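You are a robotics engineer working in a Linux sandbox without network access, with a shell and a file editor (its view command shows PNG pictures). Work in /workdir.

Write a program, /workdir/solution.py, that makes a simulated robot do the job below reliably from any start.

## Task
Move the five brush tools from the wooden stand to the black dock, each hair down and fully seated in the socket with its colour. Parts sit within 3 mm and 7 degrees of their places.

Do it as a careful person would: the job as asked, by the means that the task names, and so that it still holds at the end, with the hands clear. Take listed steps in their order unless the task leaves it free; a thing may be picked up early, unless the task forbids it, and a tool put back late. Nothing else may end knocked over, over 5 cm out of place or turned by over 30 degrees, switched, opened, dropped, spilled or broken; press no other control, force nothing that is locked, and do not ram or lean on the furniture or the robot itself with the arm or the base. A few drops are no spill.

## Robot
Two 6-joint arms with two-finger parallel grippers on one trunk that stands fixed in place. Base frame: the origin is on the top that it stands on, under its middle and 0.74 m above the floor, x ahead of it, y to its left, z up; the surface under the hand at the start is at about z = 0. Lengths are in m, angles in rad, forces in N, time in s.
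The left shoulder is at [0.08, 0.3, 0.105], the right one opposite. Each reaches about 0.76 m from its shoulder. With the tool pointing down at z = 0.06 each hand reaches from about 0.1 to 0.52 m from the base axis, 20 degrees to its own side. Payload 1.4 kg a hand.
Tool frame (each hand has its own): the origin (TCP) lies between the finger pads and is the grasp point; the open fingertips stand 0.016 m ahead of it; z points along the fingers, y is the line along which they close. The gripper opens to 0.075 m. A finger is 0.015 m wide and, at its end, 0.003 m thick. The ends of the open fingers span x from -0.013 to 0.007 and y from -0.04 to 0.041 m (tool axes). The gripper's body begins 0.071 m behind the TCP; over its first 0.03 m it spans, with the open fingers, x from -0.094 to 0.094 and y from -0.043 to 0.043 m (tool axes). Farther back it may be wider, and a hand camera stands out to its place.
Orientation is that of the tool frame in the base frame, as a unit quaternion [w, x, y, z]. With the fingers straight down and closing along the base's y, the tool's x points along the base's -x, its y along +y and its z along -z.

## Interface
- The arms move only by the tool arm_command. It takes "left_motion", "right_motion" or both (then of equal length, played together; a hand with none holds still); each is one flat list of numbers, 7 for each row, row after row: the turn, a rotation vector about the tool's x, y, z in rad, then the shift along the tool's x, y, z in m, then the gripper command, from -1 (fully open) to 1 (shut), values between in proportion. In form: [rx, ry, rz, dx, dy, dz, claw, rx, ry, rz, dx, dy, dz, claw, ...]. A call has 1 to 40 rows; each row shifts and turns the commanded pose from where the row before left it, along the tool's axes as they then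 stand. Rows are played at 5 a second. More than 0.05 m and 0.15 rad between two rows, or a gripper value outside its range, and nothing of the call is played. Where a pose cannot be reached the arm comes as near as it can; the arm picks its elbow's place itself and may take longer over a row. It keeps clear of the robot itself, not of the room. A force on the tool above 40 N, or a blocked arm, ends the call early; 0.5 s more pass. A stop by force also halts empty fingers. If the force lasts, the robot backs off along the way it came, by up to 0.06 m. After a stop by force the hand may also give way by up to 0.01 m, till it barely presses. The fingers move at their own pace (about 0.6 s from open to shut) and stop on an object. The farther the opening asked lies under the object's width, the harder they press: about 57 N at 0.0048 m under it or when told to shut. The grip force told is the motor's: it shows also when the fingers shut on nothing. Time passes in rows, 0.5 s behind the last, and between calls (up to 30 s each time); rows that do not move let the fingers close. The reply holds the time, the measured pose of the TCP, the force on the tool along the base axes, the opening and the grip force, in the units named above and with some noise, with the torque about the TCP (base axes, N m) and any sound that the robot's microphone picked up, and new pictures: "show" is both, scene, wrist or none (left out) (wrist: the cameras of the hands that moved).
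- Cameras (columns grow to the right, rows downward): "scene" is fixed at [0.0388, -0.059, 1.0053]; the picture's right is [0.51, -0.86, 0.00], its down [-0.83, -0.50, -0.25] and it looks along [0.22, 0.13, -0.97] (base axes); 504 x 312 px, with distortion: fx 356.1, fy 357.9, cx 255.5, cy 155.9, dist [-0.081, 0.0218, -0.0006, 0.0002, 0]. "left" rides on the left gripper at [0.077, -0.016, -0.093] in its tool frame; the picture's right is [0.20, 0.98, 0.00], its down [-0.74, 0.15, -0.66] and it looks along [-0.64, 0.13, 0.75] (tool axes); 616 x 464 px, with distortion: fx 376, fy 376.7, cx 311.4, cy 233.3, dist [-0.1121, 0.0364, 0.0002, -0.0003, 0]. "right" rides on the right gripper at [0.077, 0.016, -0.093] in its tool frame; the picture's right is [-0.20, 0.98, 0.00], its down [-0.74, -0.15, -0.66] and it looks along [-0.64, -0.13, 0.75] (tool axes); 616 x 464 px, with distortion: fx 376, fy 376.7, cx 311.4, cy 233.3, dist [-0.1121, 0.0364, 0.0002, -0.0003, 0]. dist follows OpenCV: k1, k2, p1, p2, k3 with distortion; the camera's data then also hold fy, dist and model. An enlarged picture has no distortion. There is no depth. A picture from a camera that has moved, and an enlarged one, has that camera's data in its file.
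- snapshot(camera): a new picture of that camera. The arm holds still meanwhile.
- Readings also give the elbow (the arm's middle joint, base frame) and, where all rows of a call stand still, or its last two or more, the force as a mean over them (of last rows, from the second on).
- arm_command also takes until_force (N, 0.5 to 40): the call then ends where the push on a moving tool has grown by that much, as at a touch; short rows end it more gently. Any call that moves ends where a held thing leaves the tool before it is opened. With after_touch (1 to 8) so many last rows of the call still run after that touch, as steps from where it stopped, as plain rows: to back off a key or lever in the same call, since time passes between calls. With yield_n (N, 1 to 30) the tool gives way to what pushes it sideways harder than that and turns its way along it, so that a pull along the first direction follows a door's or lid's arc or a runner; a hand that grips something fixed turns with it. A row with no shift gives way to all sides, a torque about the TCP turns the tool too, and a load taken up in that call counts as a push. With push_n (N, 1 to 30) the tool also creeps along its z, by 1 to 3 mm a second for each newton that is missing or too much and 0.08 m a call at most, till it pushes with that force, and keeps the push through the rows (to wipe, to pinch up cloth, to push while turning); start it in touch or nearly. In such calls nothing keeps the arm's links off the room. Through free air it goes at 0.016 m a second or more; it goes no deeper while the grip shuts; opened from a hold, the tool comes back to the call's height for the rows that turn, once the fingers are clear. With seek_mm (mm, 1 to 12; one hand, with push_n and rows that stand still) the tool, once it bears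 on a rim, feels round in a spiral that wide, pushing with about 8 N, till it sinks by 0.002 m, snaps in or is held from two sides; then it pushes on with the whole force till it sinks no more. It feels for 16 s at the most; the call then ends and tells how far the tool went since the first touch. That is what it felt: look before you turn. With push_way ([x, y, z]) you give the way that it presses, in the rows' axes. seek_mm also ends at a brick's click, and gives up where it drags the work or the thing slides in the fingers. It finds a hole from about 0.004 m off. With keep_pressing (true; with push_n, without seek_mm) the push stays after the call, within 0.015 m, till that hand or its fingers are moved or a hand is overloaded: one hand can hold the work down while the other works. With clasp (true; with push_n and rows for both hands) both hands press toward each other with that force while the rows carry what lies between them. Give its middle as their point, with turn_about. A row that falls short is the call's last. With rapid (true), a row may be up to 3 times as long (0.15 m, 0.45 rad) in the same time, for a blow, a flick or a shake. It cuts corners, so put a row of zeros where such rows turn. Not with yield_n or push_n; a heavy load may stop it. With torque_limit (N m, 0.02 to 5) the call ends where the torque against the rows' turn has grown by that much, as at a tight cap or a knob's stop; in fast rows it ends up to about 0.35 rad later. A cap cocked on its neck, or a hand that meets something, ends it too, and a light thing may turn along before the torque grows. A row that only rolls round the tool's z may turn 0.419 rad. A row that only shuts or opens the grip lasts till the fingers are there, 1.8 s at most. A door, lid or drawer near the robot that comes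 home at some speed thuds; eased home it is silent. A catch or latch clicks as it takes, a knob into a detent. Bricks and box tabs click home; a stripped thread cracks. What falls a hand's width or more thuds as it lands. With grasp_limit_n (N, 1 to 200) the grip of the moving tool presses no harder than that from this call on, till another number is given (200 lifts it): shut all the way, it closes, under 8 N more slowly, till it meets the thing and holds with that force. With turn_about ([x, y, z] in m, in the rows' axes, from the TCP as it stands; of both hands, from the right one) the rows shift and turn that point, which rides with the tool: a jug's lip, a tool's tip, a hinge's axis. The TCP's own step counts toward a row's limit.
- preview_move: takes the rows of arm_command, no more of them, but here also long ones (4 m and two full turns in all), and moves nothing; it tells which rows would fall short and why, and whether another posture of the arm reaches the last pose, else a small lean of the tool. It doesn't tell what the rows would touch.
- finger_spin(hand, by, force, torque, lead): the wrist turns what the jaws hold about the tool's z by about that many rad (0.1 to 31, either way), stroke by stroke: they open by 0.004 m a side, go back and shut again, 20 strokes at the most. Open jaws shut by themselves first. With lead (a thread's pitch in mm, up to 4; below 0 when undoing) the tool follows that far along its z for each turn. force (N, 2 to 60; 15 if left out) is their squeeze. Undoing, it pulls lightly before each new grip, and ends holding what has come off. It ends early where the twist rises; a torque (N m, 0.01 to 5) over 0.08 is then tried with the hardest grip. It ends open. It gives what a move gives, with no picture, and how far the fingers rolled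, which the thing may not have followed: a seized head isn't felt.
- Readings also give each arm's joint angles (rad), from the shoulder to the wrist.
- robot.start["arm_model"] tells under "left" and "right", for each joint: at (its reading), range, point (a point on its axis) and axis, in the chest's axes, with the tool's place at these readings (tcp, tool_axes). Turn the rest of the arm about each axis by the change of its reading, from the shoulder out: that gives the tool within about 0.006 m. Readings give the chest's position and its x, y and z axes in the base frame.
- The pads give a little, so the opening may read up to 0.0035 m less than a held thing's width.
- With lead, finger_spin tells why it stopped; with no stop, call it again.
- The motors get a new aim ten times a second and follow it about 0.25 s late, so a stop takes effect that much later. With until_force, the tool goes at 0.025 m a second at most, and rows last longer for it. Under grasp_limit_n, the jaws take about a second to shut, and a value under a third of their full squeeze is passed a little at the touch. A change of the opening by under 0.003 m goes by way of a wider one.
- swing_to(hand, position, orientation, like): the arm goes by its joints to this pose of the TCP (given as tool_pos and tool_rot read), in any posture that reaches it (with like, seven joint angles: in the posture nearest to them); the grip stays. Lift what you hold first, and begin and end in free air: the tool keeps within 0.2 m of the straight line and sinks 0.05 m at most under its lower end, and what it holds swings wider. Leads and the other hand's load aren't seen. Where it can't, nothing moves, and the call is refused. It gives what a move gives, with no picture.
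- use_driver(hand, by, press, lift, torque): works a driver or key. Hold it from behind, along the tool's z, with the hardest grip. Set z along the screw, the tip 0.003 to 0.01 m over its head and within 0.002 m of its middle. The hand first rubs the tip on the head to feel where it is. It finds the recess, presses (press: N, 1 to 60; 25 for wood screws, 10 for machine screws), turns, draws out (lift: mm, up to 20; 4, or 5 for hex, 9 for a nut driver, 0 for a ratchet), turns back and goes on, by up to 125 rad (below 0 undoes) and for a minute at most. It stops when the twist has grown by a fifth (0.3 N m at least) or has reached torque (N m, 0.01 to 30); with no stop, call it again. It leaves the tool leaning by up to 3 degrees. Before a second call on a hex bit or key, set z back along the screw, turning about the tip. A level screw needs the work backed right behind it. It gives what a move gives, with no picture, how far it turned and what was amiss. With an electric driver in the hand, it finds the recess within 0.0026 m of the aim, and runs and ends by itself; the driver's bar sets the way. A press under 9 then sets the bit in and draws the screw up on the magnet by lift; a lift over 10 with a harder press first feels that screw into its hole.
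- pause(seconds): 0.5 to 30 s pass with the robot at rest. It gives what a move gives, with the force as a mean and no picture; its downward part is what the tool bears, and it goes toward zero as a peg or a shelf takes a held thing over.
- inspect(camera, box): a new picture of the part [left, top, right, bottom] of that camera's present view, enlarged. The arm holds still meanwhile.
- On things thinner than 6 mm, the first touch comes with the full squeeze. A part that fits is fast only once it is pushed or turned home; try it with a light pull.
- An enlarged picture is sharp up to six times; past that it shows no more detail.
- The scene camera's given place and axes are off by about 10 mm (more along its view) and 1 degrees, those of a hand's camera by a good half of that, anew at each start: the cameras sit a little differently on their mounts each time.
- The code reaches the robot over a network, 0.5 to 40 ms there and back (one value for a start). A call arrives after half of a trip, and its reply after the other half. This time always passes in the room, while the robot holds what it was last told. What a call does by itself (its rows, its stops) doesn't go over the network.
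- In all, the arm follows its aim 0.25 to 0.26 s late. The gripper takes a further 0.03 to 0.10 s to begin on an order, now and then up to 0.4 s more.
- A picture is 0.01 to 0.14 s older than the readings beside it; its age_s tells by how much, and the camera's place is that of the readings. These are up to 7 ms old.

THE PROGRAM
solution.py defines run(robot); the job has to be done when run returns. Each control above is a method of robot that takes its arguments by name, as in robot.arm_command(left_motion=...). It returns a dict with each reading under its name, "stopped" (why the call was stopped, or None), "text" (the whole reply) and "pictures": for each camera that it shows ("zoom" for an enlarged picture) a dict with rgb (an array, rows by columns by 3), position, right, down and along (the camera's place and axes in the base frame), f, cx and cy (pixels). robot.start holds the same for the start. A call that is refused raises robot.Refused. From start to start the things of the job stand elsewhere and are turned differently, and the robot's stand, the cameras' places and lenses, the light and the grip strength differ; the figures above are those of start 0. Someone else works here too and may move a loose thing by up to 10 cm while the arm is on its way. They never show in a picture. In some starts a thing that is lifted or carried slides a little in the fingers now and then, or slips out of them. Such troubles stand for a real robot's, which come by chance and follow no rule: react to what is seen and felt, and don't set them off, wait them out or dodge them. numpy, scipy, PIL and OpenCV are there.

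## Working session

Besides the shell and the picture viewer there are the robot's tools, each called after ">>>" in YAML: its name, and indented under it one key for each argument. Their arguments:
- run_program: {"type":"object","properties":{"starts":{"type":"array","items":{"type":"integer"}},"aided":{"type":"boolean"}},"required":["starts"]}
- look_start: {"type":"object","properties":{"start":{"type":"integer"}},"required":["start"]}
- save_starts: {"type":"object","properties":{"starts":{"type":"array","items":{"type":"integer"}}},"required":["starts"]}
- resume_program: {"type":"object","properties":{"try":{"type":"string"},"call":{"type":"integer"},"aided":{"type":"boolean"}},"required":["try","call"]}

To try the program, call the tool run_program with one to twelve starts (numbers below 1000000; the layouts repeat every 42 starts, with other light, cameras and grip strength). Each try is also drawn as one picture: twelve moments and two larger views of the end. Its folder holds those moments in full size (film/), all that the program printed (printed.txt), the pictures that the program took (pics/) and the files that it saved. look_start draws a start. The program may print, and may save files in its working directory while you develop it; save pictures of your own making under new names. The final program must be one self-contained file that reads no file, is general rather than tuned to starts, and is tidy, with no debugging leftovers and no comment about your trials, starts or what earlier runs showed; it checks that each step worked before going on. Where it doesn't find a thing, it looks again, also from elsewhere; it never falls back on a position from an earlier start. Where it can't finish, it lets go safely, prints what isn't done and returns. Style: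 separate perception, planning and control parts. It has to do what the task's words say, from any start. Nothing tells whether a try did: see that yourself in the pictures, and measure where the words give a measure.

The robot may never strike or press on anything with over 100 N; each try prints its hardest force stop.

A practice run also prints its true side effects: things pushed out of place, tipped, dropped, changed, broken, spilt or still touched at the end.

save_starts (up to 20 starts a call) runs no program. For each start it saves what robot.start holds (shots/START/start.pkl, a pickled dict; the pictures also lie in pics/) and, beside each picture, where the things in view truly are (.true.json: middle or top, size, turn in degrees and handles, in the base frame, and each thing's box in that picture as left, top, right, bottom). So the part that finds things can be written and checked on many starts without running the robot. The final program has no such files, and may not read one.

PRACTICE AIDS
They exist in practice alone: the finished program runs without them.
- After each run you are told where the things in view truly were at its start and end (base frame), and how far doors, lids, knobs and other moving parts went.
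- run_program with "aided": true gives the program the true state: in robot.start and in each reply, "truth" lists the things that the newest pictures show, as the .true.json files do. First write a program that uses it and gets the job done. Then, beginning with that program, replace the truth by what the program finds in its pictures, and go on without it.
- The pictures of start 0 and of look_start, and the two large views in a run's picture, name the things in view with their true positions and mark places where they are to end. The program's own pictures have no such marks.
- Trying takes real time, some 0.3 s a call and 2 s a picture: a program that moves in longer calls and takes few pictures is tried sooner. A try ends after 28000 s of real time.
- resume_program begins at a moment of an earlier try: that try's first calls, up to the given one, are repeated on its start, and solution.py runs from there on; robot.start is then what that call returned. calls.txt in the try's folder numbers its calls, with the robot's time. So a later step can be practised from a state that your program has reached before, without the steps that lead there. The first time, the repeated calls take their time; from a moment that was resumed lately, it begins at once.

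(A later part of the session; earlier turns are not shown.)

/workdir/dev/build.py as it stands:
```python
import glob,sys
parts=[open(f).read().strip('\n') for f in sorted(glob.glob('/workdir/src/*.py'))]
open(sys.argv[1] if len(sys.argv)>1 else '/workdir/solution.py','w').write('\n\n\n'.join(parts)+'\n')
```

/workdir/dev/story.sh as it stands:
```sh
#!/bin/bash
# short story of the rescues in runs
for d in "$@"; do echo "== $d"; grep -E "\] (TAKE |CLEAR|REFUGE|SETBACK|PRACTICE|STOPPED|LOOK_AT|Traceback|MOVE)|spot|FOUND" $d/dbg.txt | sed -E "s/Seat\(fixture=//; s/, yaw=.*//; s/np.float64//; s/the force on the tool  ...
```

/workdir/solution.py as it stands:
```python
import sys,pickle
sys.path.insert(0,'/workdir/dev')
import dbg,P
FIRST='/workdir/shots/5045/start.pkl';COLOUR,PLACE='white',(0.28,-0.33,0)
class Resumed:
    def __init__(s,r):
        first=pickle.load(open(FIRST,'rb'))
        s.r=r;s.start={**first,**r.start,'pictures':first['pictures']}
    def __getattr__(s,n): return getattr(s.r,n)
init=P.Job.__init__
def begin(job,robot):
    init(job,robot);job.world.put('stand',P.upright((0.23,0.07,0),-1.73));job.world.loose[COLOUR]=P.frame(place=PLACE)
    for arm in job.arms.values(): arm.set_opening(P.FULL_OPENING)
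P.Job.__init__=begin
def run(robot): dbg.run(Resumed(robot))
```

```bash
cd /workdir && cp tmp/solution_056.py solution.py; bash dev/story.sh runs/061*; grep -v "play . 0 z" runs/061_start5045/dbg.txt | grep -vE "fixture|blocks|table" | sed -n '/GATHER/,$p' | awk '/GATHER/{p=1} /FIND_LOOSE/{p=0} p' | cut -c1-170 | head -150
```

```text
== runs/061_start5045
(9 looks) 21 FOUND True ([0.301, -0.279, 0.018],  | 23 TAKE right (ferrule, -110, w 0.007 cost 2.42) | 29 SETBACK in sight_loose : the white brush does not lie where it seemed to | (63 looks) 167 FOUND False False [([0.3, -0.287, 0.022], 90, 61.0)] | 167 MOVE None | (4 looks) 177 MOVE None | (5 looks) 188 FOUND True ([0.302, -0.279, 0.018],  | 190 TAKE right (ferrule, 120, w 0.007 cost 3.30) | 197 STOPPED row 2 (right hand): force | 197 SETBACK in gather : something is in the hands way | 198 MOVE None | (5 looks) 211 MOVE None | (3 looks) 217 FOUND True ([0.308, -0.281, 0.018],  | 219 TAKE right (ferrule, -110, w 0.007 cost 4.61) | 227 STOPPED row 2 (right hand): force | 227 SETBACK in gather : something is in the hands way | 228 MOVE None | (5 looks) 241 MOVE None | (3 looks) 247 FOUND True ([0.309, -0.279, 0.018],  | 249 TAKE right (ferrule, 122, w 0.014 cost 4.94) | 261 REFUGE (inf, None) | 261 CLEARING ([0.186, -0.41, 0.021],  | 263 STOPPED row 11 (right hand): the held thing left the tool | (5 looks) 279 MOVE None | (4 looks) 290 MOVE None | (4 looks) 299 FOUND True ([0.091, -0.388, 0.018],  | 301 MOVE None | 
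[23 1161] GATHER white
[23 1161] TAKE right ('ferrule', -110, 'w 0.007 cost 2.42')
[24 1164]     play r 12 z 0.1604 lag [-0.4 -0.2 -0.3  1.   0.9  0.7] [-0.5, 1.5, -0.8] 0.0252 
[25 1167]     play r 2 z 0.0974 lag [-0.1 -0.2 -0.2  0.7 -0.  -0.4] [0.4, -1.3, 1.4] 0.0252 {'until_force': 15.0}
[25 1167] SIGHT_LOOSE white
[27 1169]     play r 3 z 0.0563 lag [-0.1 -0.2 -0.5  2.3  1.6 -0.6] [0.2, 0.1, 0.4] 0.0309 {'until_force': 15.0}
[28 1170]     play r 1 z 0.0561 lag [-0.3 -0.1 -0.1  2.1  1.1 -1.2] [0.6, -0.1, 1.0] 0.0309 
[28 1170]   settled [ 0.5 -0.  -0.9] 0.4
[28 1170] SIGHT_LOOSE white
[29 1170]   loose [0.2932, -0.2886, 0.0179] [([0.3, -0.287, 0.022], 90, 61.0)]
[29 1170] SETBACK in sight_loose : the white brush does not lie where it seemed to
[29 1170] TAKE_BACK
[30 1176]     play r 9 z 0.1635 lag [-0.2 -0.1 -0.1  1.1  0.  -0.4] [0.0, 0.9, -0.5] 0.0309 {'until_force': 30.0}
[30 1176] RECOVER white
[190 1812] GATHER white
[190 1812] TAKE right ('ferrule', 120, 'w 0.007 cost 3.30')
[191 1815]     play r 12 z 0.1616 lag [ 0.6  0.1 -0.3 -0.4  2.4  1.6] [0.3, 0.0, 0.3] 0.0252 
[192 1819]     play r 2 z 0.0929 lag [ 0.2 -0.1 -0.4 -1.6  4.5  1.4] [-0.5, -1.4, 0.3] 0.0252 {'until_force': 15.0}
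[192 1819] SIGHT_LOOSE white
[193 1819]   loose [0.2973, -0.2841, 0.0204] [([0.3, -0.287, 0.022], 90, 61.0)]
[194 1821]     play r 3 z 0.0575 lag [-0.1  0.1 -0.2 -0.6  2.1  1.2] [-0.1, 1.3, 0.6] 0.019 {'until_force': 15.0}
[195 1822]     play r 1 z 0.0565 lag [ 0.1  0.1 -0.  -0.9  1.9  1. ] [1.7, -0.7, 1.3] 0.019 
[195 1822]   settled [-0.6  0.4  0.1] 0.2
[195 1822] SIGHT_LOOSE white
[196 1822]   loose [0.2979, -0.2854, 0.0212] [([0.3, -0.287, 0.022], 90, 61.0)]
[197 1825] STOPPED stopped in row 2 (right hand): the force on the tool changed by as much as was asked; the commanded pose now lies on the row's line, as far along as th
[197 1825]     play r 2 z 0.0286 lag [0. 0. 0. 0. 0. 0.] [-0.4, 0.5, -0.2] 0.019 {'until_force': 15.0}
[197 1825] SETBACK in gather : something is in the hand's way
[197 1825] TAKE_BACK
[198 1831]     play r 11 z 0.1636 lag [ 0.5 -0.8 -0.5  2.   0.3 -0.2] [-0.7, -0.2, -1.2] 0.019 {'until_force': 30.0}
[198 1831] MOVE None
[198 1831] SURVEY stand
[198 1831] LOOK_AT left 0
[199 1837]     play r 17 z 0.2511 lag [-0.8 -1.  -0.1  1.8 -0.4  1.3] [-0.4, -0.1, -0.9] 0.019 
[200 1842]     play l 20 z 0.2659 lag [-0.3  0.   0.1  2.  -3.7 -1. ] [-0.1, 0.3, 1.0] 0.0751 
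[201 1842] LOOK_AT left 1
[203 1852]     play l 46 z 0.2598 lag [-0.1 -0.6 -0.2  2.3 -2.1 -1.2] [0.2, -0.8, 0.8] 0.0751 
[204 1852] LOOK_AT left 2
[205 1862]     play l 19 z 0.2115 lag [ 0.2 -0.1  0.4  2.9 -1.7 -1.1] [-0.6, 0.4, -0.5] 0.0751 
[206 1862] SURVEY dock
[206 1862] LOOK_AT right 0
[207 1867]     play l 20 z 0.2475 lag [ 0.2  0.4  0.1  3.9 -0.7 -2.5] [-0.4, 0.6, -1.1] 0.0751 
[208 1873]     play r 27 z 0.3754 lag [ 0.7 -0.2  0.  -1.4  1.1  1. ] [-0.7, -0.9, -0.9] 0.0751 
[209 1873] LOOK_AT right 1
[210 1876]     play r 6 z 0.2514 lag [ 0.9  0.3  0.2 -0.7 -0.1  0.8] [0.4, 1.4, 0.2] 0.0751 
[211 1876] MOVE None
[211 1876] RECOVER white
[219 1907] GATHER white
[219 1907] TAKE right ('ferrule', -110, 'w 0.007 cost 4.61')
[220 1913]     play r 27 z 0.1619 lag [-0.5  0.3 -0.6  1.7 -0.6  1.6] [0.3, 0.3, 0.0] 0.0252 
[221 1916]     play r 2 z 0.1018 lag [-0.4  0.3 -0.5  0.4  0.9  1.2] [0.4, 1.7, 0.5] 0.0252 {'until_force': 15.0}
[221 1916] SIGHT_LOOSE white
[223 1918]     play r 3 z 0.0601 lag [-0.6  0.7 -0.3  3.4  1.1  1.9] [0.5, 0.3, 0.1] 0.0313 {'until_force': 15.0}
[224 1919]     play r 1 z 0.0584 lag [-0.5  0.6 -0.4  4.4  1.1  1.4] [1.2, 0.0, -0.4] 0.0313 
[225 1920]     play r 1 z 0.0586 lag [-0.8  0.7 -0.5  3.4  0.1  1.7] [0.3, 0.3, 0.8] 0.0313 
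[225 1920]   settled [-0.4 -0.9  0.2] 0.4
[225 1920] SIGHT_LOOSE white
[227 1922] STOPPED stopped in row 2 (right hand): the force on the tool changed by as much as was asked; the commanded pose now lies on the row's line, as far along as th
[227 1922]     play r 2 z 0.0397 lag [0. 0. 0. 0. 0. 0.] [-1.1, 0.0, 0.4] 0.0313 {'until_force': 15.0}
[227 1922] SETBACK in gather : something is in the hand's way
[227 1922] TAKE_BACK
[228 1927]     play r 10 z 0.1607 lag [-0.5 -0.3 -0.2  1.6 -1.9 -3.2] [-0.6, 0.6, -1.1] 0.0313 {'until_force': 30.0}
[228 1927] MOVE None
[228 1927] SURVEY stand
[228 1927] LOOK_AT left 0
[229 1934]     play r 17 z 0.2507 lag [-0.2 -0.5  0.2  1.9 -3.4  0.8] [-0.1, 0.2, 0.8] 0.0313 
[230 1938]     play l 20 z 0.2671 lag [0.  0.2 0.3 1.1 0.7 0.3] [-1.0, 0.7, -0.1] 0.0751 
[231 1938] LOOK_AT left 1
[233 1948]     play l 42 z 0.2281 lag [-0.4 -0.3 -0.3  1.6 -0.5 -0.5] [0.3, -0.3, 1.1] 0.0751 
[234 1948] LOOK_AT left 2
[235 1954]     play l 22 z 0.2124 lag [ 0.1  0.1  0.3  2.7 -0.6 -0.2] [-0.6, -0.2, -0.7] 0.0751 
[236 1954] SURVEY dock
[236 1954] LOOK_AT right 0
[237 1959]     play l 20 z 0.2454 lag [ 0.4  0.5  0.1  4.1 -2.9 -4.6] [-0.7, -0.7, -0.6] 0.0751 
[238 1964]     play r 26 z 0.3763 lag [ 0.2  0.1 -0.  -0.1 -2.   0.6] [0.3, 0.0, 0.0] 0.0748 
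[239 1964] LOOK_AT right 1
[240 1967]     play r 6 z 0.2517 lag [ 0.2  0.3  0.1 -1.5 -4.1  1.2] [-0.1, -0.3, 0.9] 0.0748 
[241 1967] MOVE None
[241 1967] RECOVER white
[249 2004] GATHER white
[249 2004] TAKE right ('ferrule', 122, 'w 0.014 cost 4.94')
[250 2006]     play r 8 z 0.1641 lag [ 0.5  0.1 -0.2  0.8 -2.3  1.2] [-0.2, 1.0, 0.2] 0.0323 
[251 2009]     play r 2 z 0.0926 lag [ 0.2  0.1 -0.3 -2.2 -1.5  1.1] [-0.2, -0.8, 0.4] 0.0323 {'until_force': 15.0}
[251 2009] SIGHT_LOOSE white
[252 2009]   loose [0.2987, -0.287, 0.019] [([0.298, -0.286, 0.022], 90, 46.0)]
[253 2012]     play r 3 z 0.0548 lag [ 0.3  0.3 -0.1 -0.1 -2.3  0. ] [-0.4, 0.2, 0.4] 0.0262 {'until_force': 15.0}
[254 2013]     play r 1 z 0.0545 lag [ 0.3 -0.1 -0.5  1.1 -1.8 -0.3] [0.3, -0.5, 1.0] 0.0262 
[254 2013]   settled [ 1.2 -0.2 -0.4] 0.5
[254 2013] SIGHT_LOOSE white
[255 2013]   loose [0.3001, -0.2862, 0.0203] [([0.298, -0.286, 0.022], 90, 46.0)]
[256 2016]     play r 2 z 0.0264 lag [-0.1  0.2 -0.   0.2 -1.7 -0.5] [-4.1, -0.5, 0.4] 0.0262 {'until_force': 15.0}
[257 2017]     play r 1 z 0.0263 lag [-0.3  0.4  0.   0.1 -2.9 -0.9] [0.0, -0.5, -0.1] 0.0262 
[258 2017]     play r 1 z 0.0265 lag [-0.4  0.4  0.2  0.1 -3.  -1.1] [0.1, 0.6, 0.3] 0.0262 
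[258 2017]   settled [-0.1 -0.6 -0.4] 0.3
[259 2019]     play r 3 z 0.0277 lag [ 0.6  0.1 -0.2  2.  -3.   0.2] [1.0, 0.5, -0.2] 0.0071 
[260 2022]     play r 4 z 0.0294 lag [ 0.2  0.4 -0.1  0.  -2.5  0.4] [1.1, -0.2, 0.0] 0.0071 {'until_force': 30.0}
[261 2028]     play r 11 z 0.1700 lag [ 0.5  0.2 -0.2  1.3 -3.5  1.6] [0.5, -0.2, 1.3] 0.0068 {'until_force': 30.0}
[261 2028] SET_DOWN
[261 2028] REFUGE (inf, None)
[261 2028] LAY_DOWN
[261 2028] CLEARING ([0.186, -0.41, 0.021], 'axis', [0.5, -0.87, 0.0], 'xz 1.00')
[262 2036]     play r 20 z 0.2469 lag [ 0.3 -0.5 -0.3  1.9 -2.2  0.9] [0.6, 0.1, -1.1] 0.0058 
[263 2047] STOPPED stopped in row 11 (right hand): the held thing left the tool; the commanded pose is now the measured one
[264 2048]     play r 1 z 0.0777 lag [0.  0.  0.  0.1 0.  0. ] [-0.6, -0.4, -0.6] 0.0 
[265 2049]     play r 3 z 0.0776 lag [ 0.1  0.1  0.   0.1 -0.1 -0.1] [0.4, 0.5, 0.6] 0.0082 
[265 2049] SETBACK in play : the white brush has slipped out of the fingers
[265 2049] TAKE_BACK
[266 2052]     play r 5 z 0.1391 lag [-0.1 -0.2  0.   1.1 -1.8 -0.2] [-0.5, 1.3, -1.6] 0.0082 {'until_force': 30.0}
[266 2052] SURVEY stand
[266 2052] LOOK_AT left 0
[267 2055]     play r 10 z 0.2487 lag [ 0.3  0.1  0.1  0.4  0.6 -1.3] [0.2, -0.4, -0.2] 0.0082 
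[268 2059]     play l 21 z 0.2631 lag [-0.2  0.4  0.1  2.2 -1.9 -3.7] [-0.8, -0.3, -0.2] 0.0751 
[269 2059] LOOK_AT left 1
[271 2069]     play l 41 z 0.2259 lag [-0.4 -0.2 -0.   0.4 -3.  -2.6] [-0.5, -0.1, 1.6] 0.0751 
[272 2069] LOOK_AT left 2
[273 2075]     play l 22 z 0.2112 lag [ 0.2 -0.   0.4  2.5 -2.3 -1.4] [1.1, -1.2, 0.4] 0.0751 
[274 2075] SURVEY dock
[274 2075] LOOK_AT right 0
[275 2080]     play l 20 z 0.2451 lag [ 0.5  0.7 -0.   2.8 -2.4 -4.8] [0.4, -0.1, 1.6] 0.0751 
[276 2085]     play r 26 z 0.3753 lag [-0.1 -0.1  0.1  0.1  0.1 -0.3] [1.2, 0.3, 0.9] 0.0751 
[277 2085] LOOK_AT right 1
[278 2088]     play r 6 z 0.2510 lag [-0.   0.2  0.1 -2.   0.5  0.2] [-0.9, 0.8, 0.1] 0.0751 
[279 2088] MOVE None
[279 2088] SURVEY stand
[279 2088] LOOK_AT left 0
[280 2098]     play r 28 z 0.2496 lag [ 0.  -0.2 -0.2 -0.1 -0.4 -0.3] [0.2, 0.0, -0.6] 0.0751 
[281 2102]     play l 20 z 0.2646 lag [-0.2  0.4  0.1  2.1 -2.1 -2.2] [0.0, -0.5, -0.1] 0.0751 
[282 2102] LOOK_AT left 1
[284 2112]     play l 41 z 0.2260 lag [-0.5 -0.2 -0.3  1.2 -2.9 -2.4] [0.5, 0.0, 1.2] 0.0751 
[285 2112] LOOK_AT left 2
[286 2118]     play l 22 z 0.2106 lag [ 0.2 -0.   0.4  2.3 -2.6 -2. ] [-0.3, -0.3, 1.0] 0.0751 
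[287 2118] SURVEY dock
[287 2118] LOOK_AT right 0
[288 2123]     play l 20 z 0.2452 lag [ 0.5  0.5  0.1  2.9 -3.7 -4.7] [0.0, -0.6, -0.9] 0.0751 
[289 2126]     play r 13 z 0.2451 lag [-0.  -0.  -0.2 -1.8  0.9 -0.4] [0.8, 0.5, 0.2] 0.0751 
[290 2126] MOVE None
[290 2126] RECOVER white
```

View /workdir/runs/061_start5045/film.png

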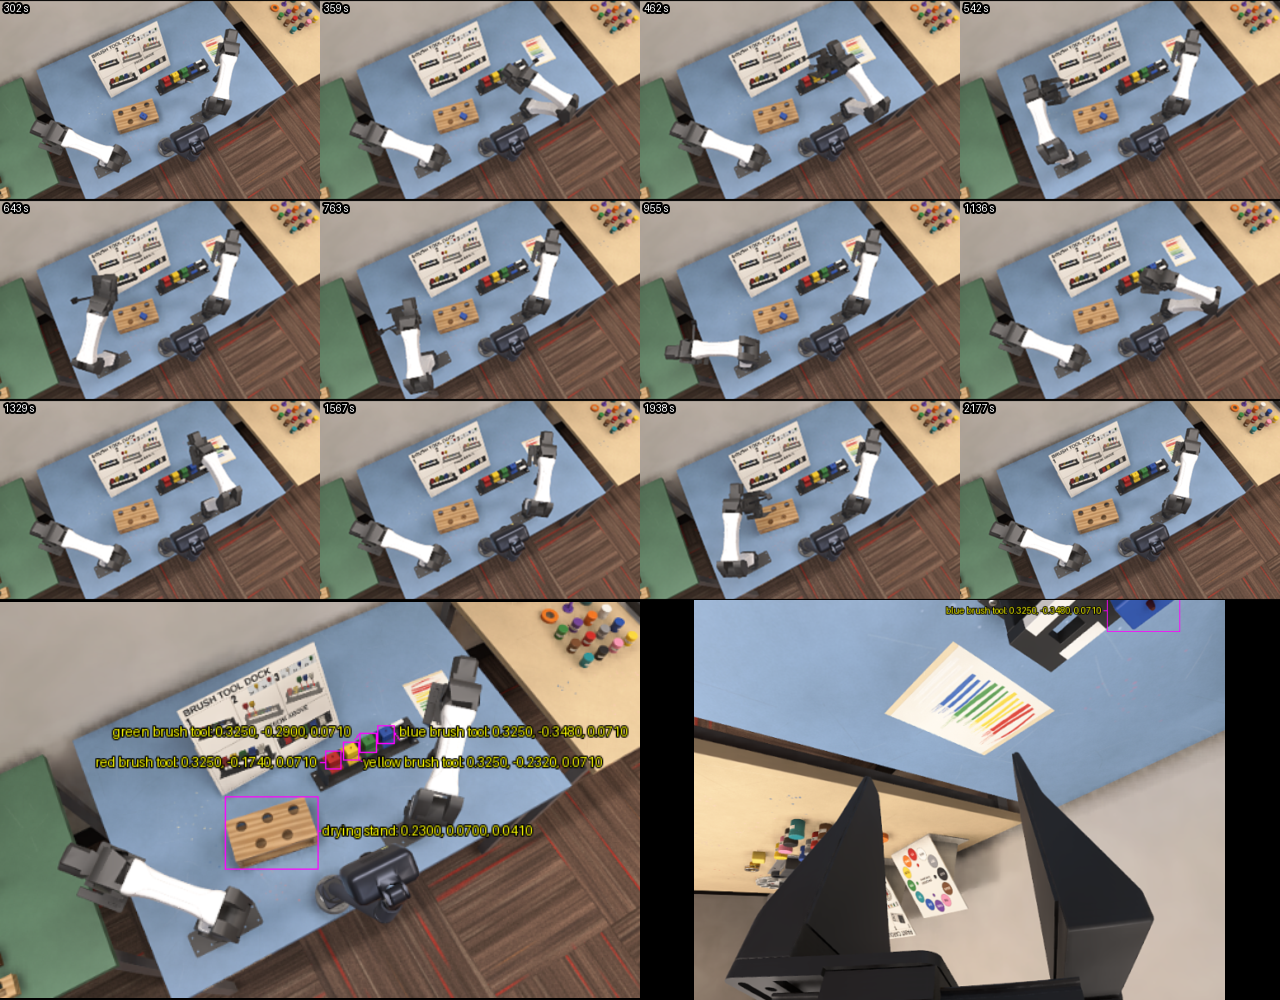

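```bash
cd /workdir/dev && python build.py /workdir/tmp/cand.py && python /tmp/unused.py; python build.py && cp /workdir/solution.py /workdir/tmp/solution_062.py && rm -rf /workdir/tmp/src_062 && cp -r /workdir/src /workdir/tmp/src_062 && cd /workdir && python -c "import solution; print('ok')" && python -m pyflakes solution.py; diff tmp/solution_056.py solution.py; wc solution.py; awk '{print length}' solution.py | sort -n | tail -1
```

```text
unused ['__add__', '_', 'run']
2176 lines; over 120: 33 max 133
[(2139, '        print(f"Trying again: {setback}")'), (2159, '        print(f"Not seated in the dock: {\', \'.join(left)}" if left else "All five brushes are seated in their sockets.")')]
ok
4a5
> import functools
222c223
< SURFACES = COLOURS + ("paint", "wood", "not wood", "dark", "any")
---
> SURFACES = COLOURS + ("shaded", "paint", "wood", "not wood", "dark", "any")
233a235
> WIDEST_TUFT = 0.012
469c471,472
<     white = ramp(sat + 0.2 * bluish, 0.38, 0.28) * ramp(val / level, 0.38, 0.5)
---
>     colourless = ramp(sat + 0.2 * bluish, 0.38, 0.28)
>     white, shaded = (colourless * ramp(val / level, *span) for span in ((0.38, 0.5), (0.26, 0.4)))
477c480
<     return dict(zip(SURFACES, np.float32([*vivid, white, paint, wood, 1 - wood, dark, np.full_like(val, 0.5)])))
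---
>     return dict(zip(SURFACES, np.float32([*vivid, white, shaded, paint, wood, 1 - wood, dark, np.full_like(val, 0.5)])))
539a543,548
>     def in_shade(self):
>         """A copy in which grey counts as white."""
>         picture = self.copy()
>         picture.maps = {**self.maps, "white": self.maps["shaded"]}
>         return picture
> 
652c661
<     """Narrows a swarm of poses around the guess down to that at which the shape's edges show best."""
---
>     """Narrows a swarm of poses around the guess until the shape's edges show best. Returns a score and that pose."""
670c679
<     return nudged(pivot, spread @ best[0]) @ inverse(pivot) @ guess
---
>     return scores.max(), nudged(pivot, spread @ best[0]) @ inverse(pivot) @ guess
703a713
> SLID = covariance_of(0.008, 0.15, 0.008, 0.008, 0.0006, 0.008)
705a716,717
> SURE_HELD = 13.5
> 
711c723
<     start = search_pose(picture, fingers, np.eye(4), MOUNTED, 10, mount)
---
>     _, start = search_pose(picture, fingers, np.eye(4), MOUNTED, 10, mount)
737c749
<             start = search_pose(picture, shape, guess if widening >= 1 else fit.pose, doubt * widening, blur, pivot, others)
---
>             _, start = search_pose(picture, shape, guess if widening >= 1 else fit.pose, doubt * widening, blur, pivot, others)
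747,748c759,760
< def locate_held(picture, colour, tool, guess, others):
<     """The pose of a brush between the pads, which let it slide and turn only in their own plane."""
---
> def match_held(picture, colour, tool, others, guess, doubt=HELD, blur=4):
>     """The score and the pose of a brush between the pads, which let it slide and turn only in their own plane."""
750c762,768
<     picture = picture.copy()
---
>     score, pose = search_pose(picture, shape, guess, doubt, blur, tool, others)
>     return score + 6 * picture.likeness_at(colour, moved(pose, [point for point, _ in shape.spots]), others), pose
> 
> 
> def locate_held(picture, colour, tool, guess, others):
>     """The pose of the brush in a hand: near the guess, unless it clearly shows farther out or turned."""
>     picture = picture.in_shade()
752c770,777
<     return search_pose(picture, shape, guess, HELD, 4, tool, others)
---
>     match = functools.partial(match_held, picture, colour, tool, others)
>     score, pose = match(guess)
>     if score > SURE_HELD:
>         return pose
>     slid, pads = shifted(guess, -0.014 * guess[:3, 2]), moved(tool, (0, 0, 0.01))
>     seeds = [match(turned(slid, turn * tool[:3, 1], pads), SLID, 6)[1] for turn in np.linspace(-0.9, 0.9, 5)]
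>     best, other = max(map(match, seeds), key=lambda option: option[0])
>     return other if best > score + 3 + 2 * gap(guess, other)[1] else pose
895a921,925
> def lightings(picture, colour):
>     """The picture as it is and, for the white brush, as if that lay in the shade."""
>     return [picture, picture.in_shade()] if colour == "white" else [picture]
> 
> 
916c946,948
<     return locate_fixture(picture, head_shape(colour), guess, others, doubt, frame(place=moved(guess, BLOCK_MIDDLE)))
---
>     shape, pivot = head_shape(colour), frame(place=moved(guess, BLOCK_MIDDLE))
>     fits = [locate_fixture(version, shape, guess, others, doubt, pivot) for version in lightings(picture, colour)]
>     return max(fits, key=lambda fit: fit.share)
1211d1242
< FERRULE = np.array([0, 0, -0.031])
1231,1232c1262,1263
<         if abs(math.cos(tilt)) < 0.6:
<             grip, width = backed(shifted(hand, FERRULE), 0.008), SHAFT + 0.02 * abs(roll)
---
>         for drop, cost in ((0.031, 0.7), (0.041, 1.7)) if abs(math.cos(tilt)) < 0.6 else ():
>             grip, width = backed(raised(hand, -drop), 0.008), SHAFT + 0.02 * abs(roll)
1235c1266
<                 yield Hold("ferrule", grip, width, 0.7 + 4 * abs(roll))
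---
>                 yield Hold("ferrule", grip, width, cost + 4 * abs(roll))
1681c1712
<         if not width - 0.004 < self.opening < most + 0.002:
---
>         if not width - 0.004 < self.opening < max(most, WIDEST_TUFT) + 0.002:
1721a1753
> FAR_SLID = (0.013, 0.3)  # a shift or turn in the fingers that calls for a new plan
1769c1801,1802
<             brush = locate_held(picture, arm.colour, arm.pose, arm.pose @ arm.load, world.boxes(fixture))
---
>             before = arm.pose @ arm.load
>             brush = locate_held(picture, arm.colour, arm.pose, before, world.boxes(fixture))
1770a1804,1805
>             if np.greater(gap(before, brush), FAR_SLID).any():
>                 raise Setback(f"the {arm.colour} brush has slid far in the fingers")
1869c1904,1905
<         patches = [] if picture is None else patches_in(picture, colour, self.world.label_boxes(colour), others)
---
>         patches = [patch for version in (() if picture is None else lightings(picture, colour))
>                    for patch in patches_in(version, colour, self.world.label_boxes(colour), others)]
1962a1999
>             arm.rise(HOVER - 0.003)
  2175  13070 109616 solution.py
133
python3.13: No module named pyflakes
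```

>>> run_program:
  starts: [6019,6020,6021,6022,6023,6024,6025,6026,6027,6028,6029,6030]

```text
start 6019: the program ran to its end; ended at 208 s after 125 calls; force stops 0; side effects: none; picture: runs/062_start6019/film.png
truly, at the start (base frame, m): yellow brush tool middle [0.224, 0.111, 0.071], turned -65.0 degrees; blue brush tool middle [0.142, 0.011, 0.071], turned -150.0 degrees; red brush tool middle [0.212, 0.037, 0.071], turned -20.0 degrees; white brush tool middle [0.155, 0.085, 0.071], turned -120.0 degrees; green brush tool middle [0.199, -0.037, 0.071], turned -40.0 degrees; leaflet middle [0.583, -0.114, 0.133], turned -73.0 degrees; drying stand middle [0.18, 0.042, 0.041], turned -100.0 degrees
truly, at the end (base frame, m): yellow brush tool middle [0.275, -0.182, 0.071], turned -89.0 degrees; blue brush tool middle [0.275, -0.298, 0.071], turned 90.0 degrees; red brush tool middle [0.275, -0.124, 0.071], turned -90.0 degrees; white brush tool middle [0.275, -0.356, 0.071], turned 90.0 degrees; green brush tool middle [0.275, -0.24, 0.071], turned -90.0 degrees; drying stand middle [0.18, 0.042, 0.041], turned -100.0 degrees
All five brushes are seated in their sockets.

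start 6020: the program ran to its end; ended at 260 s after 153 calls; force stops 0; side effects: none; picture: runs/062_start6020/film.png
truly, at the start (base frame, m): yellow brush tool middle [0.363, 0.249, 0.071], turned -77.0 degrees; blue brush tool middle [0.261, 0.169, 0.071], turned -162.0 degrees; red brush tool middle [0.335, 0.18, 0.071], turned -32.0 degrees; white brush tool middle [0.289, 0.238, 0.071], turned -132.0 degrees; green brush tool middle [0.307, 0.11, 0.071], turned -52.0 degrees; drying stand middle [0.305, 0.192, 0.041], turned -112.0 degrees; leaflet middle [0.573, -0.062, 0.133], turned -80.0 degrees
truly, at the end (base frame, m): yellow brush tool middle [0.325, -0.132, 0.071], turned -90.0 degrees; blue brush tool middle [0.325, -0.248, 0.071], turned 90.0 degrees; red brush tool middle [0.325, -0.074, 0.071], turned -90.0 degrees; white brush tool middle [0.325, -0.306, 0.071], turned 90.0 degrees; green brush tool middle [0.325, -0.19, 0.071], turned -90.0 degrees; drying stand middle [0.305, 0.192, 0.041], turned -112.0 degrees
All five brushes are seated in their sockets.

start 6021: the program ran to its end; ended at 703 s after 182 calls; force stops 0; side effects: none; picture: runs/062_start6021/film.png
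truly, at the start (base frame, m): yellow brush tool middle [0.236, 0.264, 0.071], turned -51.0 degrees; blue brush tool middle [0.18, 0.148, 0.071], turned -136.0 degrees; red brush tool middle [0.241, 0.189, 0.071], turned -6.0 degrees; white brush tool middle [0.175, 0.223, 0.071], turned -106.0 degrees; green brush tool middle [0.246, 0.115, 0.071], turned -26.0 degrees; drying stand middle [0.209, 0.187, 0.041], turned -86.0 degrees; leaflet middle [0.599, 0.021, 0.133], turned -95.0 degrees
truly, at the end (base frame, m): yellow brush tool middle [0.236, 0.264, 0.071], turned -51.0 degrees; blue brush tool middle [0.18, 0.148, 0.071], turned -136.0 degrees; red brush tool middle [0.241, 0.189, 0.071], turned -6.0 degrees; white brush tool middle [0.175, 0.223, 0.071], turned -106.0 degrees; green brush tool middle [0.246, 0.115, 0.071], turned -26.0 degrees; drying stand middle [0.209, 0.187, 0.041], turned -86.0 degrees
Trying again: the stand is not to be found
Trying again: the stand is not to be found
Trying again: the stand is not to be found
Trying again: the stand is not to be found
Trying again: the stand is not to be found
Trying again: the stand is not to be found
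Trying again: the stand is not to be found
Trying again: the stand is not to be found
Trying again: the stand is not to be found
Trying again: the stand is not to be found
Not seated in the dock: red, yellow, green, blue, white

start 6022: the program ran to its end; ended at 226 s after 118 calls; force stops 0; side effects: none; picture: runs/062_start6022/film.png
truly, at the start (base frame, m): yellow brush tool middle [0.388, 0.306, 0.071], turned -58.0 degrees; blue brush tool middle [0.319, 0.196, 0.071], turned -143.0 degrees; red brush tool middle [0.385, 0.231, 0.071], turned -13.0 degrees; white brush tool middle [0.322, 0.271, 0.071], turned -113.0 degrees; green brush tool middle [0.381, 0.156, 0.071], turned -33.0 degrees; drying stand middle [0.353, 0.232, 0.041], turned -93.0 degrees; leaflet middle [0.589, 0.065, 0.133], turned -103.0 degrees
truly, at the end (base frame, m): yellow brush tool middle [0.275, -0.032, 0.071], turned -91.0 degrees; blue brush tool middle [0.275, -0.148, 0.071], turned 90.0 degrees; red brush tool middle [0.275, 0.026, 0.071], turned -90.0 degrees; white brush tool middle [0.275, -0.206, 0.071], turned 90.0 degrees; green brush tool middle [0.275, -0.09, 0.071], turned -90.0 degrees; drying stand middle [0.353, 0.232, 0.041], turned -93.0 degrees
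All five brushes are seated in their sockets.

start 6023: the program ran to its end; ended at 259 s after 158 calls; force stops 0; side effects: none; picture: runs/062_start6023/film.png
truly, at the start (base frame, m): yellow brush tool middle [0.444, 0.204, 0.071], turned -80.0 degrees; blue brush tool middle [0.339, 0.13, 0.071], turned -165.0 degrees; red brush tool middle [0.413, 0.136, 0.071], turned -35.0 degrees; white brush tool middle [0.371, 0.197, 0.071], turned -135.0 degrees; green brush tool middle [0.381, 0.068, 0.071], turned -55.0 degrees; drying stand middle [0.384, 0.15, 0.041], turned -115.0 degrees; leaflet middle [0.666, -0.074, 0.133], turned -89.0 degrees
truly, at the end (base frame, m): yellow brush tool middle [0.325, -0.132, 0.071], turned -90.0 degrees; blue brush tool middle [0.325, -0.248, 0.071], turned -90.0 degrees; red brush tool middle [0.325, -0.074, 0.071], turned -91.0 degrees; white brush tool middle [0.325, -0.306, 0.071], turned 90.0 degrees; green brush tool middle [0.325, -0.19, 0.071], turned -90.0 degrees; drying stand middle [0.384, 0.15, 0.041], turned -115.0 degrees
All five brushes are seated in their sockets.

start 6024: the program ran to its end; ended at 226 s after 125 calls; force stops 0; side effects: none; picture: runs/062_start6024/film.png
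truly, at the start (base frame, m): yellow brush tool middle [0.302, 0.123, 0.071], turned -73.0 degrees; blue brush tool middle [0.207, 0.036, 0.071], turned -158.0 degrees; red brush tool middle [0.279, 0.052, 0.071], turned -28.0 degrees; white brush tool middle [0.23, 0.107, 0.071], turned -128.0 degrees; green brush tool middle [0.256, -0.02, 0.071], turned -48.0 degrees; leaflet middle [0.597, -0.26, 0.133], turned -88.0 degrees; drying stand middle [0.249, 0.062, 0.041], turned -108.0 degrees
truly, at the end (base frame, m): yellow brush tool middle [0.325, -0.232, 0.071], turned -89.0 degrees; blue brush tool middle [0.325, -0.348, 0.071], turned 90.0 degrees; red brush tool middle [0.325, -0.174, 0.071], turned -90.0 degrees; white brush tool middle [0.325, -0.406, 0.071], turned 90.0 degrees; green brush tool middle [0.325, -0.29, 0.071], turned -90.0 degrees; drying stand middle [0.249, 0.062, 0.041], turned -108.0 degrees
All five brushes are seated in their sockets.

start 6025: the program ran to its end; ended at 1343 s after 449 calls; force stops 0; side effects: none; picture: runs/062_start6025/film.png
truly, at the start (base frame, m): yellow brush tool middle [0.187, 0.181, 0.071], turned -28.0 degrees; blue brush tool middle [0.181, 0.052, 0.071], turned -113.0 degrees; red brush tool middle [0.221, 0.114, 0.071], turned 17.0 degrees; white brush tool middle [0.147, 0.119, 0.071], turned -83.0 degrees; green brush tool middle [0.255, 0.047, 0.071], turned -3.0 degrees; leaflet middle [0.515, -0.18, 0.133], turned -92.0 degrees; drying stand middle [0.193, 0.1, 0.041], turned -63.0 degrees
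truly, at the end (base frame, m): yellow brush tool middle [0.275, -0.182, 0.071], turned -90.0 degrees; blue brush tool middle [0.275, -0.298, 0.071], turned -91.0 degrees; red brush tool middle [0.275, -0.124, 0.071], turned 89.0 degrees; white brush tool middle [0.275, -0.356, 0.071], turned -90.0 degrees; green brush tool middle [0.275, -0.24, 0.071], turned -90.0 degrees; drying stand middle [0.193, 0.1, 0.041], turned -63.0 degrees; leaflet middle [0.515, -0.18, 0.133], turned -92.0 degrees
Trying again: the stand is not where it was
Trying again: the blue brush has slipped out of the fingers
Trying again: the blue brush has slipped out of the fingers
Trying again: the stand is not where it was
Trying again: the stand is not where it was
Trying again: the stand is not where it was
Trying again: the stand is not where it was
Trying again: the stand is not where it was
Trying again: the stand is not where it was
Trying again: the blue brush has slipped out of the fingers
Trying again: the stand is not where it was
All five brushes are seated in their sockets.

start 6026: the program ran to its end; ended at 327 s after 181 calls; force stops 0; side effects: none; picture: runs/062_start6026/film.png
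truly, at the start (base frame, m): yellow brush tool middle [0.369, 0.222, 0.071], turned -37.0 degrees; blue brush tool middle [0.342, 0.096, 0.071], turned -122.0 degrees; red brush tool middle [0.392, 0.151, 0.071], turned 8.0 degrees; white brush tool middle [0.319, 0.167, 0.071], turned -92.0 degrees; green brush tool middle [0.414, 0.079, 0.071], turned -12.0 degrees; drying stand middle [0.361, 0.141, 0.041], turned -72.0 degrees; leaflet middle [0.613, -0.084, 0.133], turned -85.0 degrees
truly, at the end (base frame, m): yellow brush tool middle [0.325, -0.132, 0.071], turned -90.0 degrees; blue brush tool middle [0.325, -0.248, 0.071], turned -90.0 degrees; red brush tool middle [0.325, -0.074, 0.071], turned -91.0 degrees; white brush tool middle [0.325, -0.306, 0.071], turned -90.0 degrees; green brush tool middle [0.325, -0.19, 0.071], turned -91.0 degrees; drying stand middle [0.361, 0.141, 0.041], turned -72.0 degrees
Trying again: the white brush is not where it was
Trying again: the white brush has slipped out of the fingers
All five brushes are seated in their sockets.

start 6027: the program ran to its end; ended at 463 s after 221 calls; force stops 0; side effects: none; picture: runs/062_start6027/film.png
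truly, at the start (base frame, m): yellow brush tool middle [0.299, 0.191, 0.071], turned -80.0 degrees; blue brush tool middle [0.193, 0.117, 0.071], turned -165.0 degrees; red brush tool middle [0.267, 0.123, 0.071], turned -35.0 degrees; white brush tool middle [0.225, 0.184, 0.071], turned -135.0 degrees; green brush tool middle [0.235, 0.055, 0.071], turned -55.0 degrees; drying stand middle [0.238, 0.137, 0.041], turned -115.0 degrees; leaflet middle [0.61, -0.173, 0.133], turned -73.0 degrees
truly, at the end (base frame, m): yellow brush tool middle [0.325, -0.132, 0.071], turned -90.0 degrees; blue brush tool middle [0.325, -0.248, 0.071], turned 90.0 degrees; red brush tool middle [0.325, -0.074, 0.071], turned -90.0 degrees; white brush tool middle [0.325, -0.306, 0.071], turned 90.0 degrees; green brush tool middle [0.325, -0.19, 0.071], turned -89.0 degrees; drying stand middle [0.238, 0.137, 0.041], turned -115.0 degrees
Trying again: the blue brush has slipped out of the fingers
All five brushes are seated in their sockets.

start 6028: the program ran to its end; ended at 304 s after 165 calls; force stops 0; side effects: none; picture: runs/062_start6028/film.png
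truly, at the start (base frame, m): yellow brush tool middle [0.376, 0.252, 0.071], turned -78.0 degrees; blue brush tool middle [0.273, 0.174, 0.071], turned -163.0 degrees; red brush tool middle [0.347, 0.184, 0.071], turned -33.0 degrees; white brush tool middle [0.303, 0.243, 0.071], turned -133.0 degrees; green brush tool middle [0.317, 0.115, 0.071], turned -53.0 degrees; drying stand middle [0.317, 0.196, 0.041], turned -113.0 degrees; leaflet middle [0.558, -0.161, 0.133], turned -93.0 degrees
truly, at the end (base frame, m): yellow brush tool middle [0.325, -0.132, 0.071], turned -90.0 degrees; blue brush tool middle [0.325, -0.248, 0.071], turned 90.0 degrees; red brush tool middle [0.325, -0.074, 0.071], turned -90.0 degrees; white brush tool middle [0.325, -0.306, 0.071], turned -90.0 degrees; green brush tool middle [0.325, -0.19, 0.071], turned -90.0 degrees; drying stand middle [0.317, 0.196, 0.041], turned -113.0 degrees
All five brushes are seated in their sockets.

start 6029: the program ran to its end; ended at 211 s after 122 calls; force stops 0; side effects: none; picture: runs/062_start6029/film.png
truly, at the start (base frame, m): yellow brush tool middle [0.254, 0.146, 0.071], turned -25.0 degrees; blue brush tool middle [0.254, 0.017, 0.071], turned -110.0 degrees; red brush tool middle [0.291, 0.081, 0.071], turned 20.0 degrees; white brush tool middle [0.217, 0.082, 0.071], turned -80.0 degrees; green brush tool middle [0.328, 0.016, 0.071], turned 0.0 degrees; leaflet middle [0.659, -0.18, 0.133], turned -76.0 degrees; drying stand middle [0.263, 0.065, 0.041], turned -60.0 degrees
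truly, at the end (base frame, m): yellow brush tool middle [0.325, -0.232, 0.071], turned -90.0 degrees; blue brush tool middle [0.325, -0.348, 0.071], turned 90.0 degrees; red brush tool middle [0.325, -0.174, 0.071], turned 91.0 degrees; white brush tool middle [0.325, -0.406, 0.071], turned 90.0 degrees; green brush tool middle [0.325, -0.29, 0.071], turned 90.0 degrees; drying stand middle [0.263, 0.065, 0.041], turned -60.0 degrees
All five brushes are seated in their sockets.

start 6030: the program ran to its end; ended at 267 s after 154 calls; force stops 0; side effects: none; picture: runs/062_start6030/film.png
truly, at the start (base frame, m): yellow brush tool middle [0.37, 0.278, 0.071], turned -44.0 degrees; blue brush tool middle [0.327, 0.156, 0.071], turned -129.0 degrees; red brush tool middle [0.383, 0.205, 0.071], turned 1.0 degrees; white brush tool middle [0.314, 0.23, 0.071], turned -99.0 degrees; green brush tool middle [0.397, 0.131, 0.071], turned -19.0 degrees; drying stand middle [0.352, 0.199, 0.041], turned -79.0 degrees; leaflet middle [0.648, -0.044, 0.133], turned -87.0 degrees
truly, at the end (base frame, m): yellow brush tool middle [0.325, -0.132, 0.071], turned -90.0 degrees; blue brush tool middle [0.325, -0.248, 0.071], turned -90.0 degrees; red brush tool middle [0.325, -0.074, 0.071], turned -90.0 degrees; white brush tool middle [0.325, -0.306, 0.071], turned 90.0 degrees; green brush tool middle [0.325, -0.19, 0.071], turned -90.0 degrees; drying stand middle [0.352, 0.199, 0.041], turned -79.0 degrees
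All five brushes are seated in their sockets.
```

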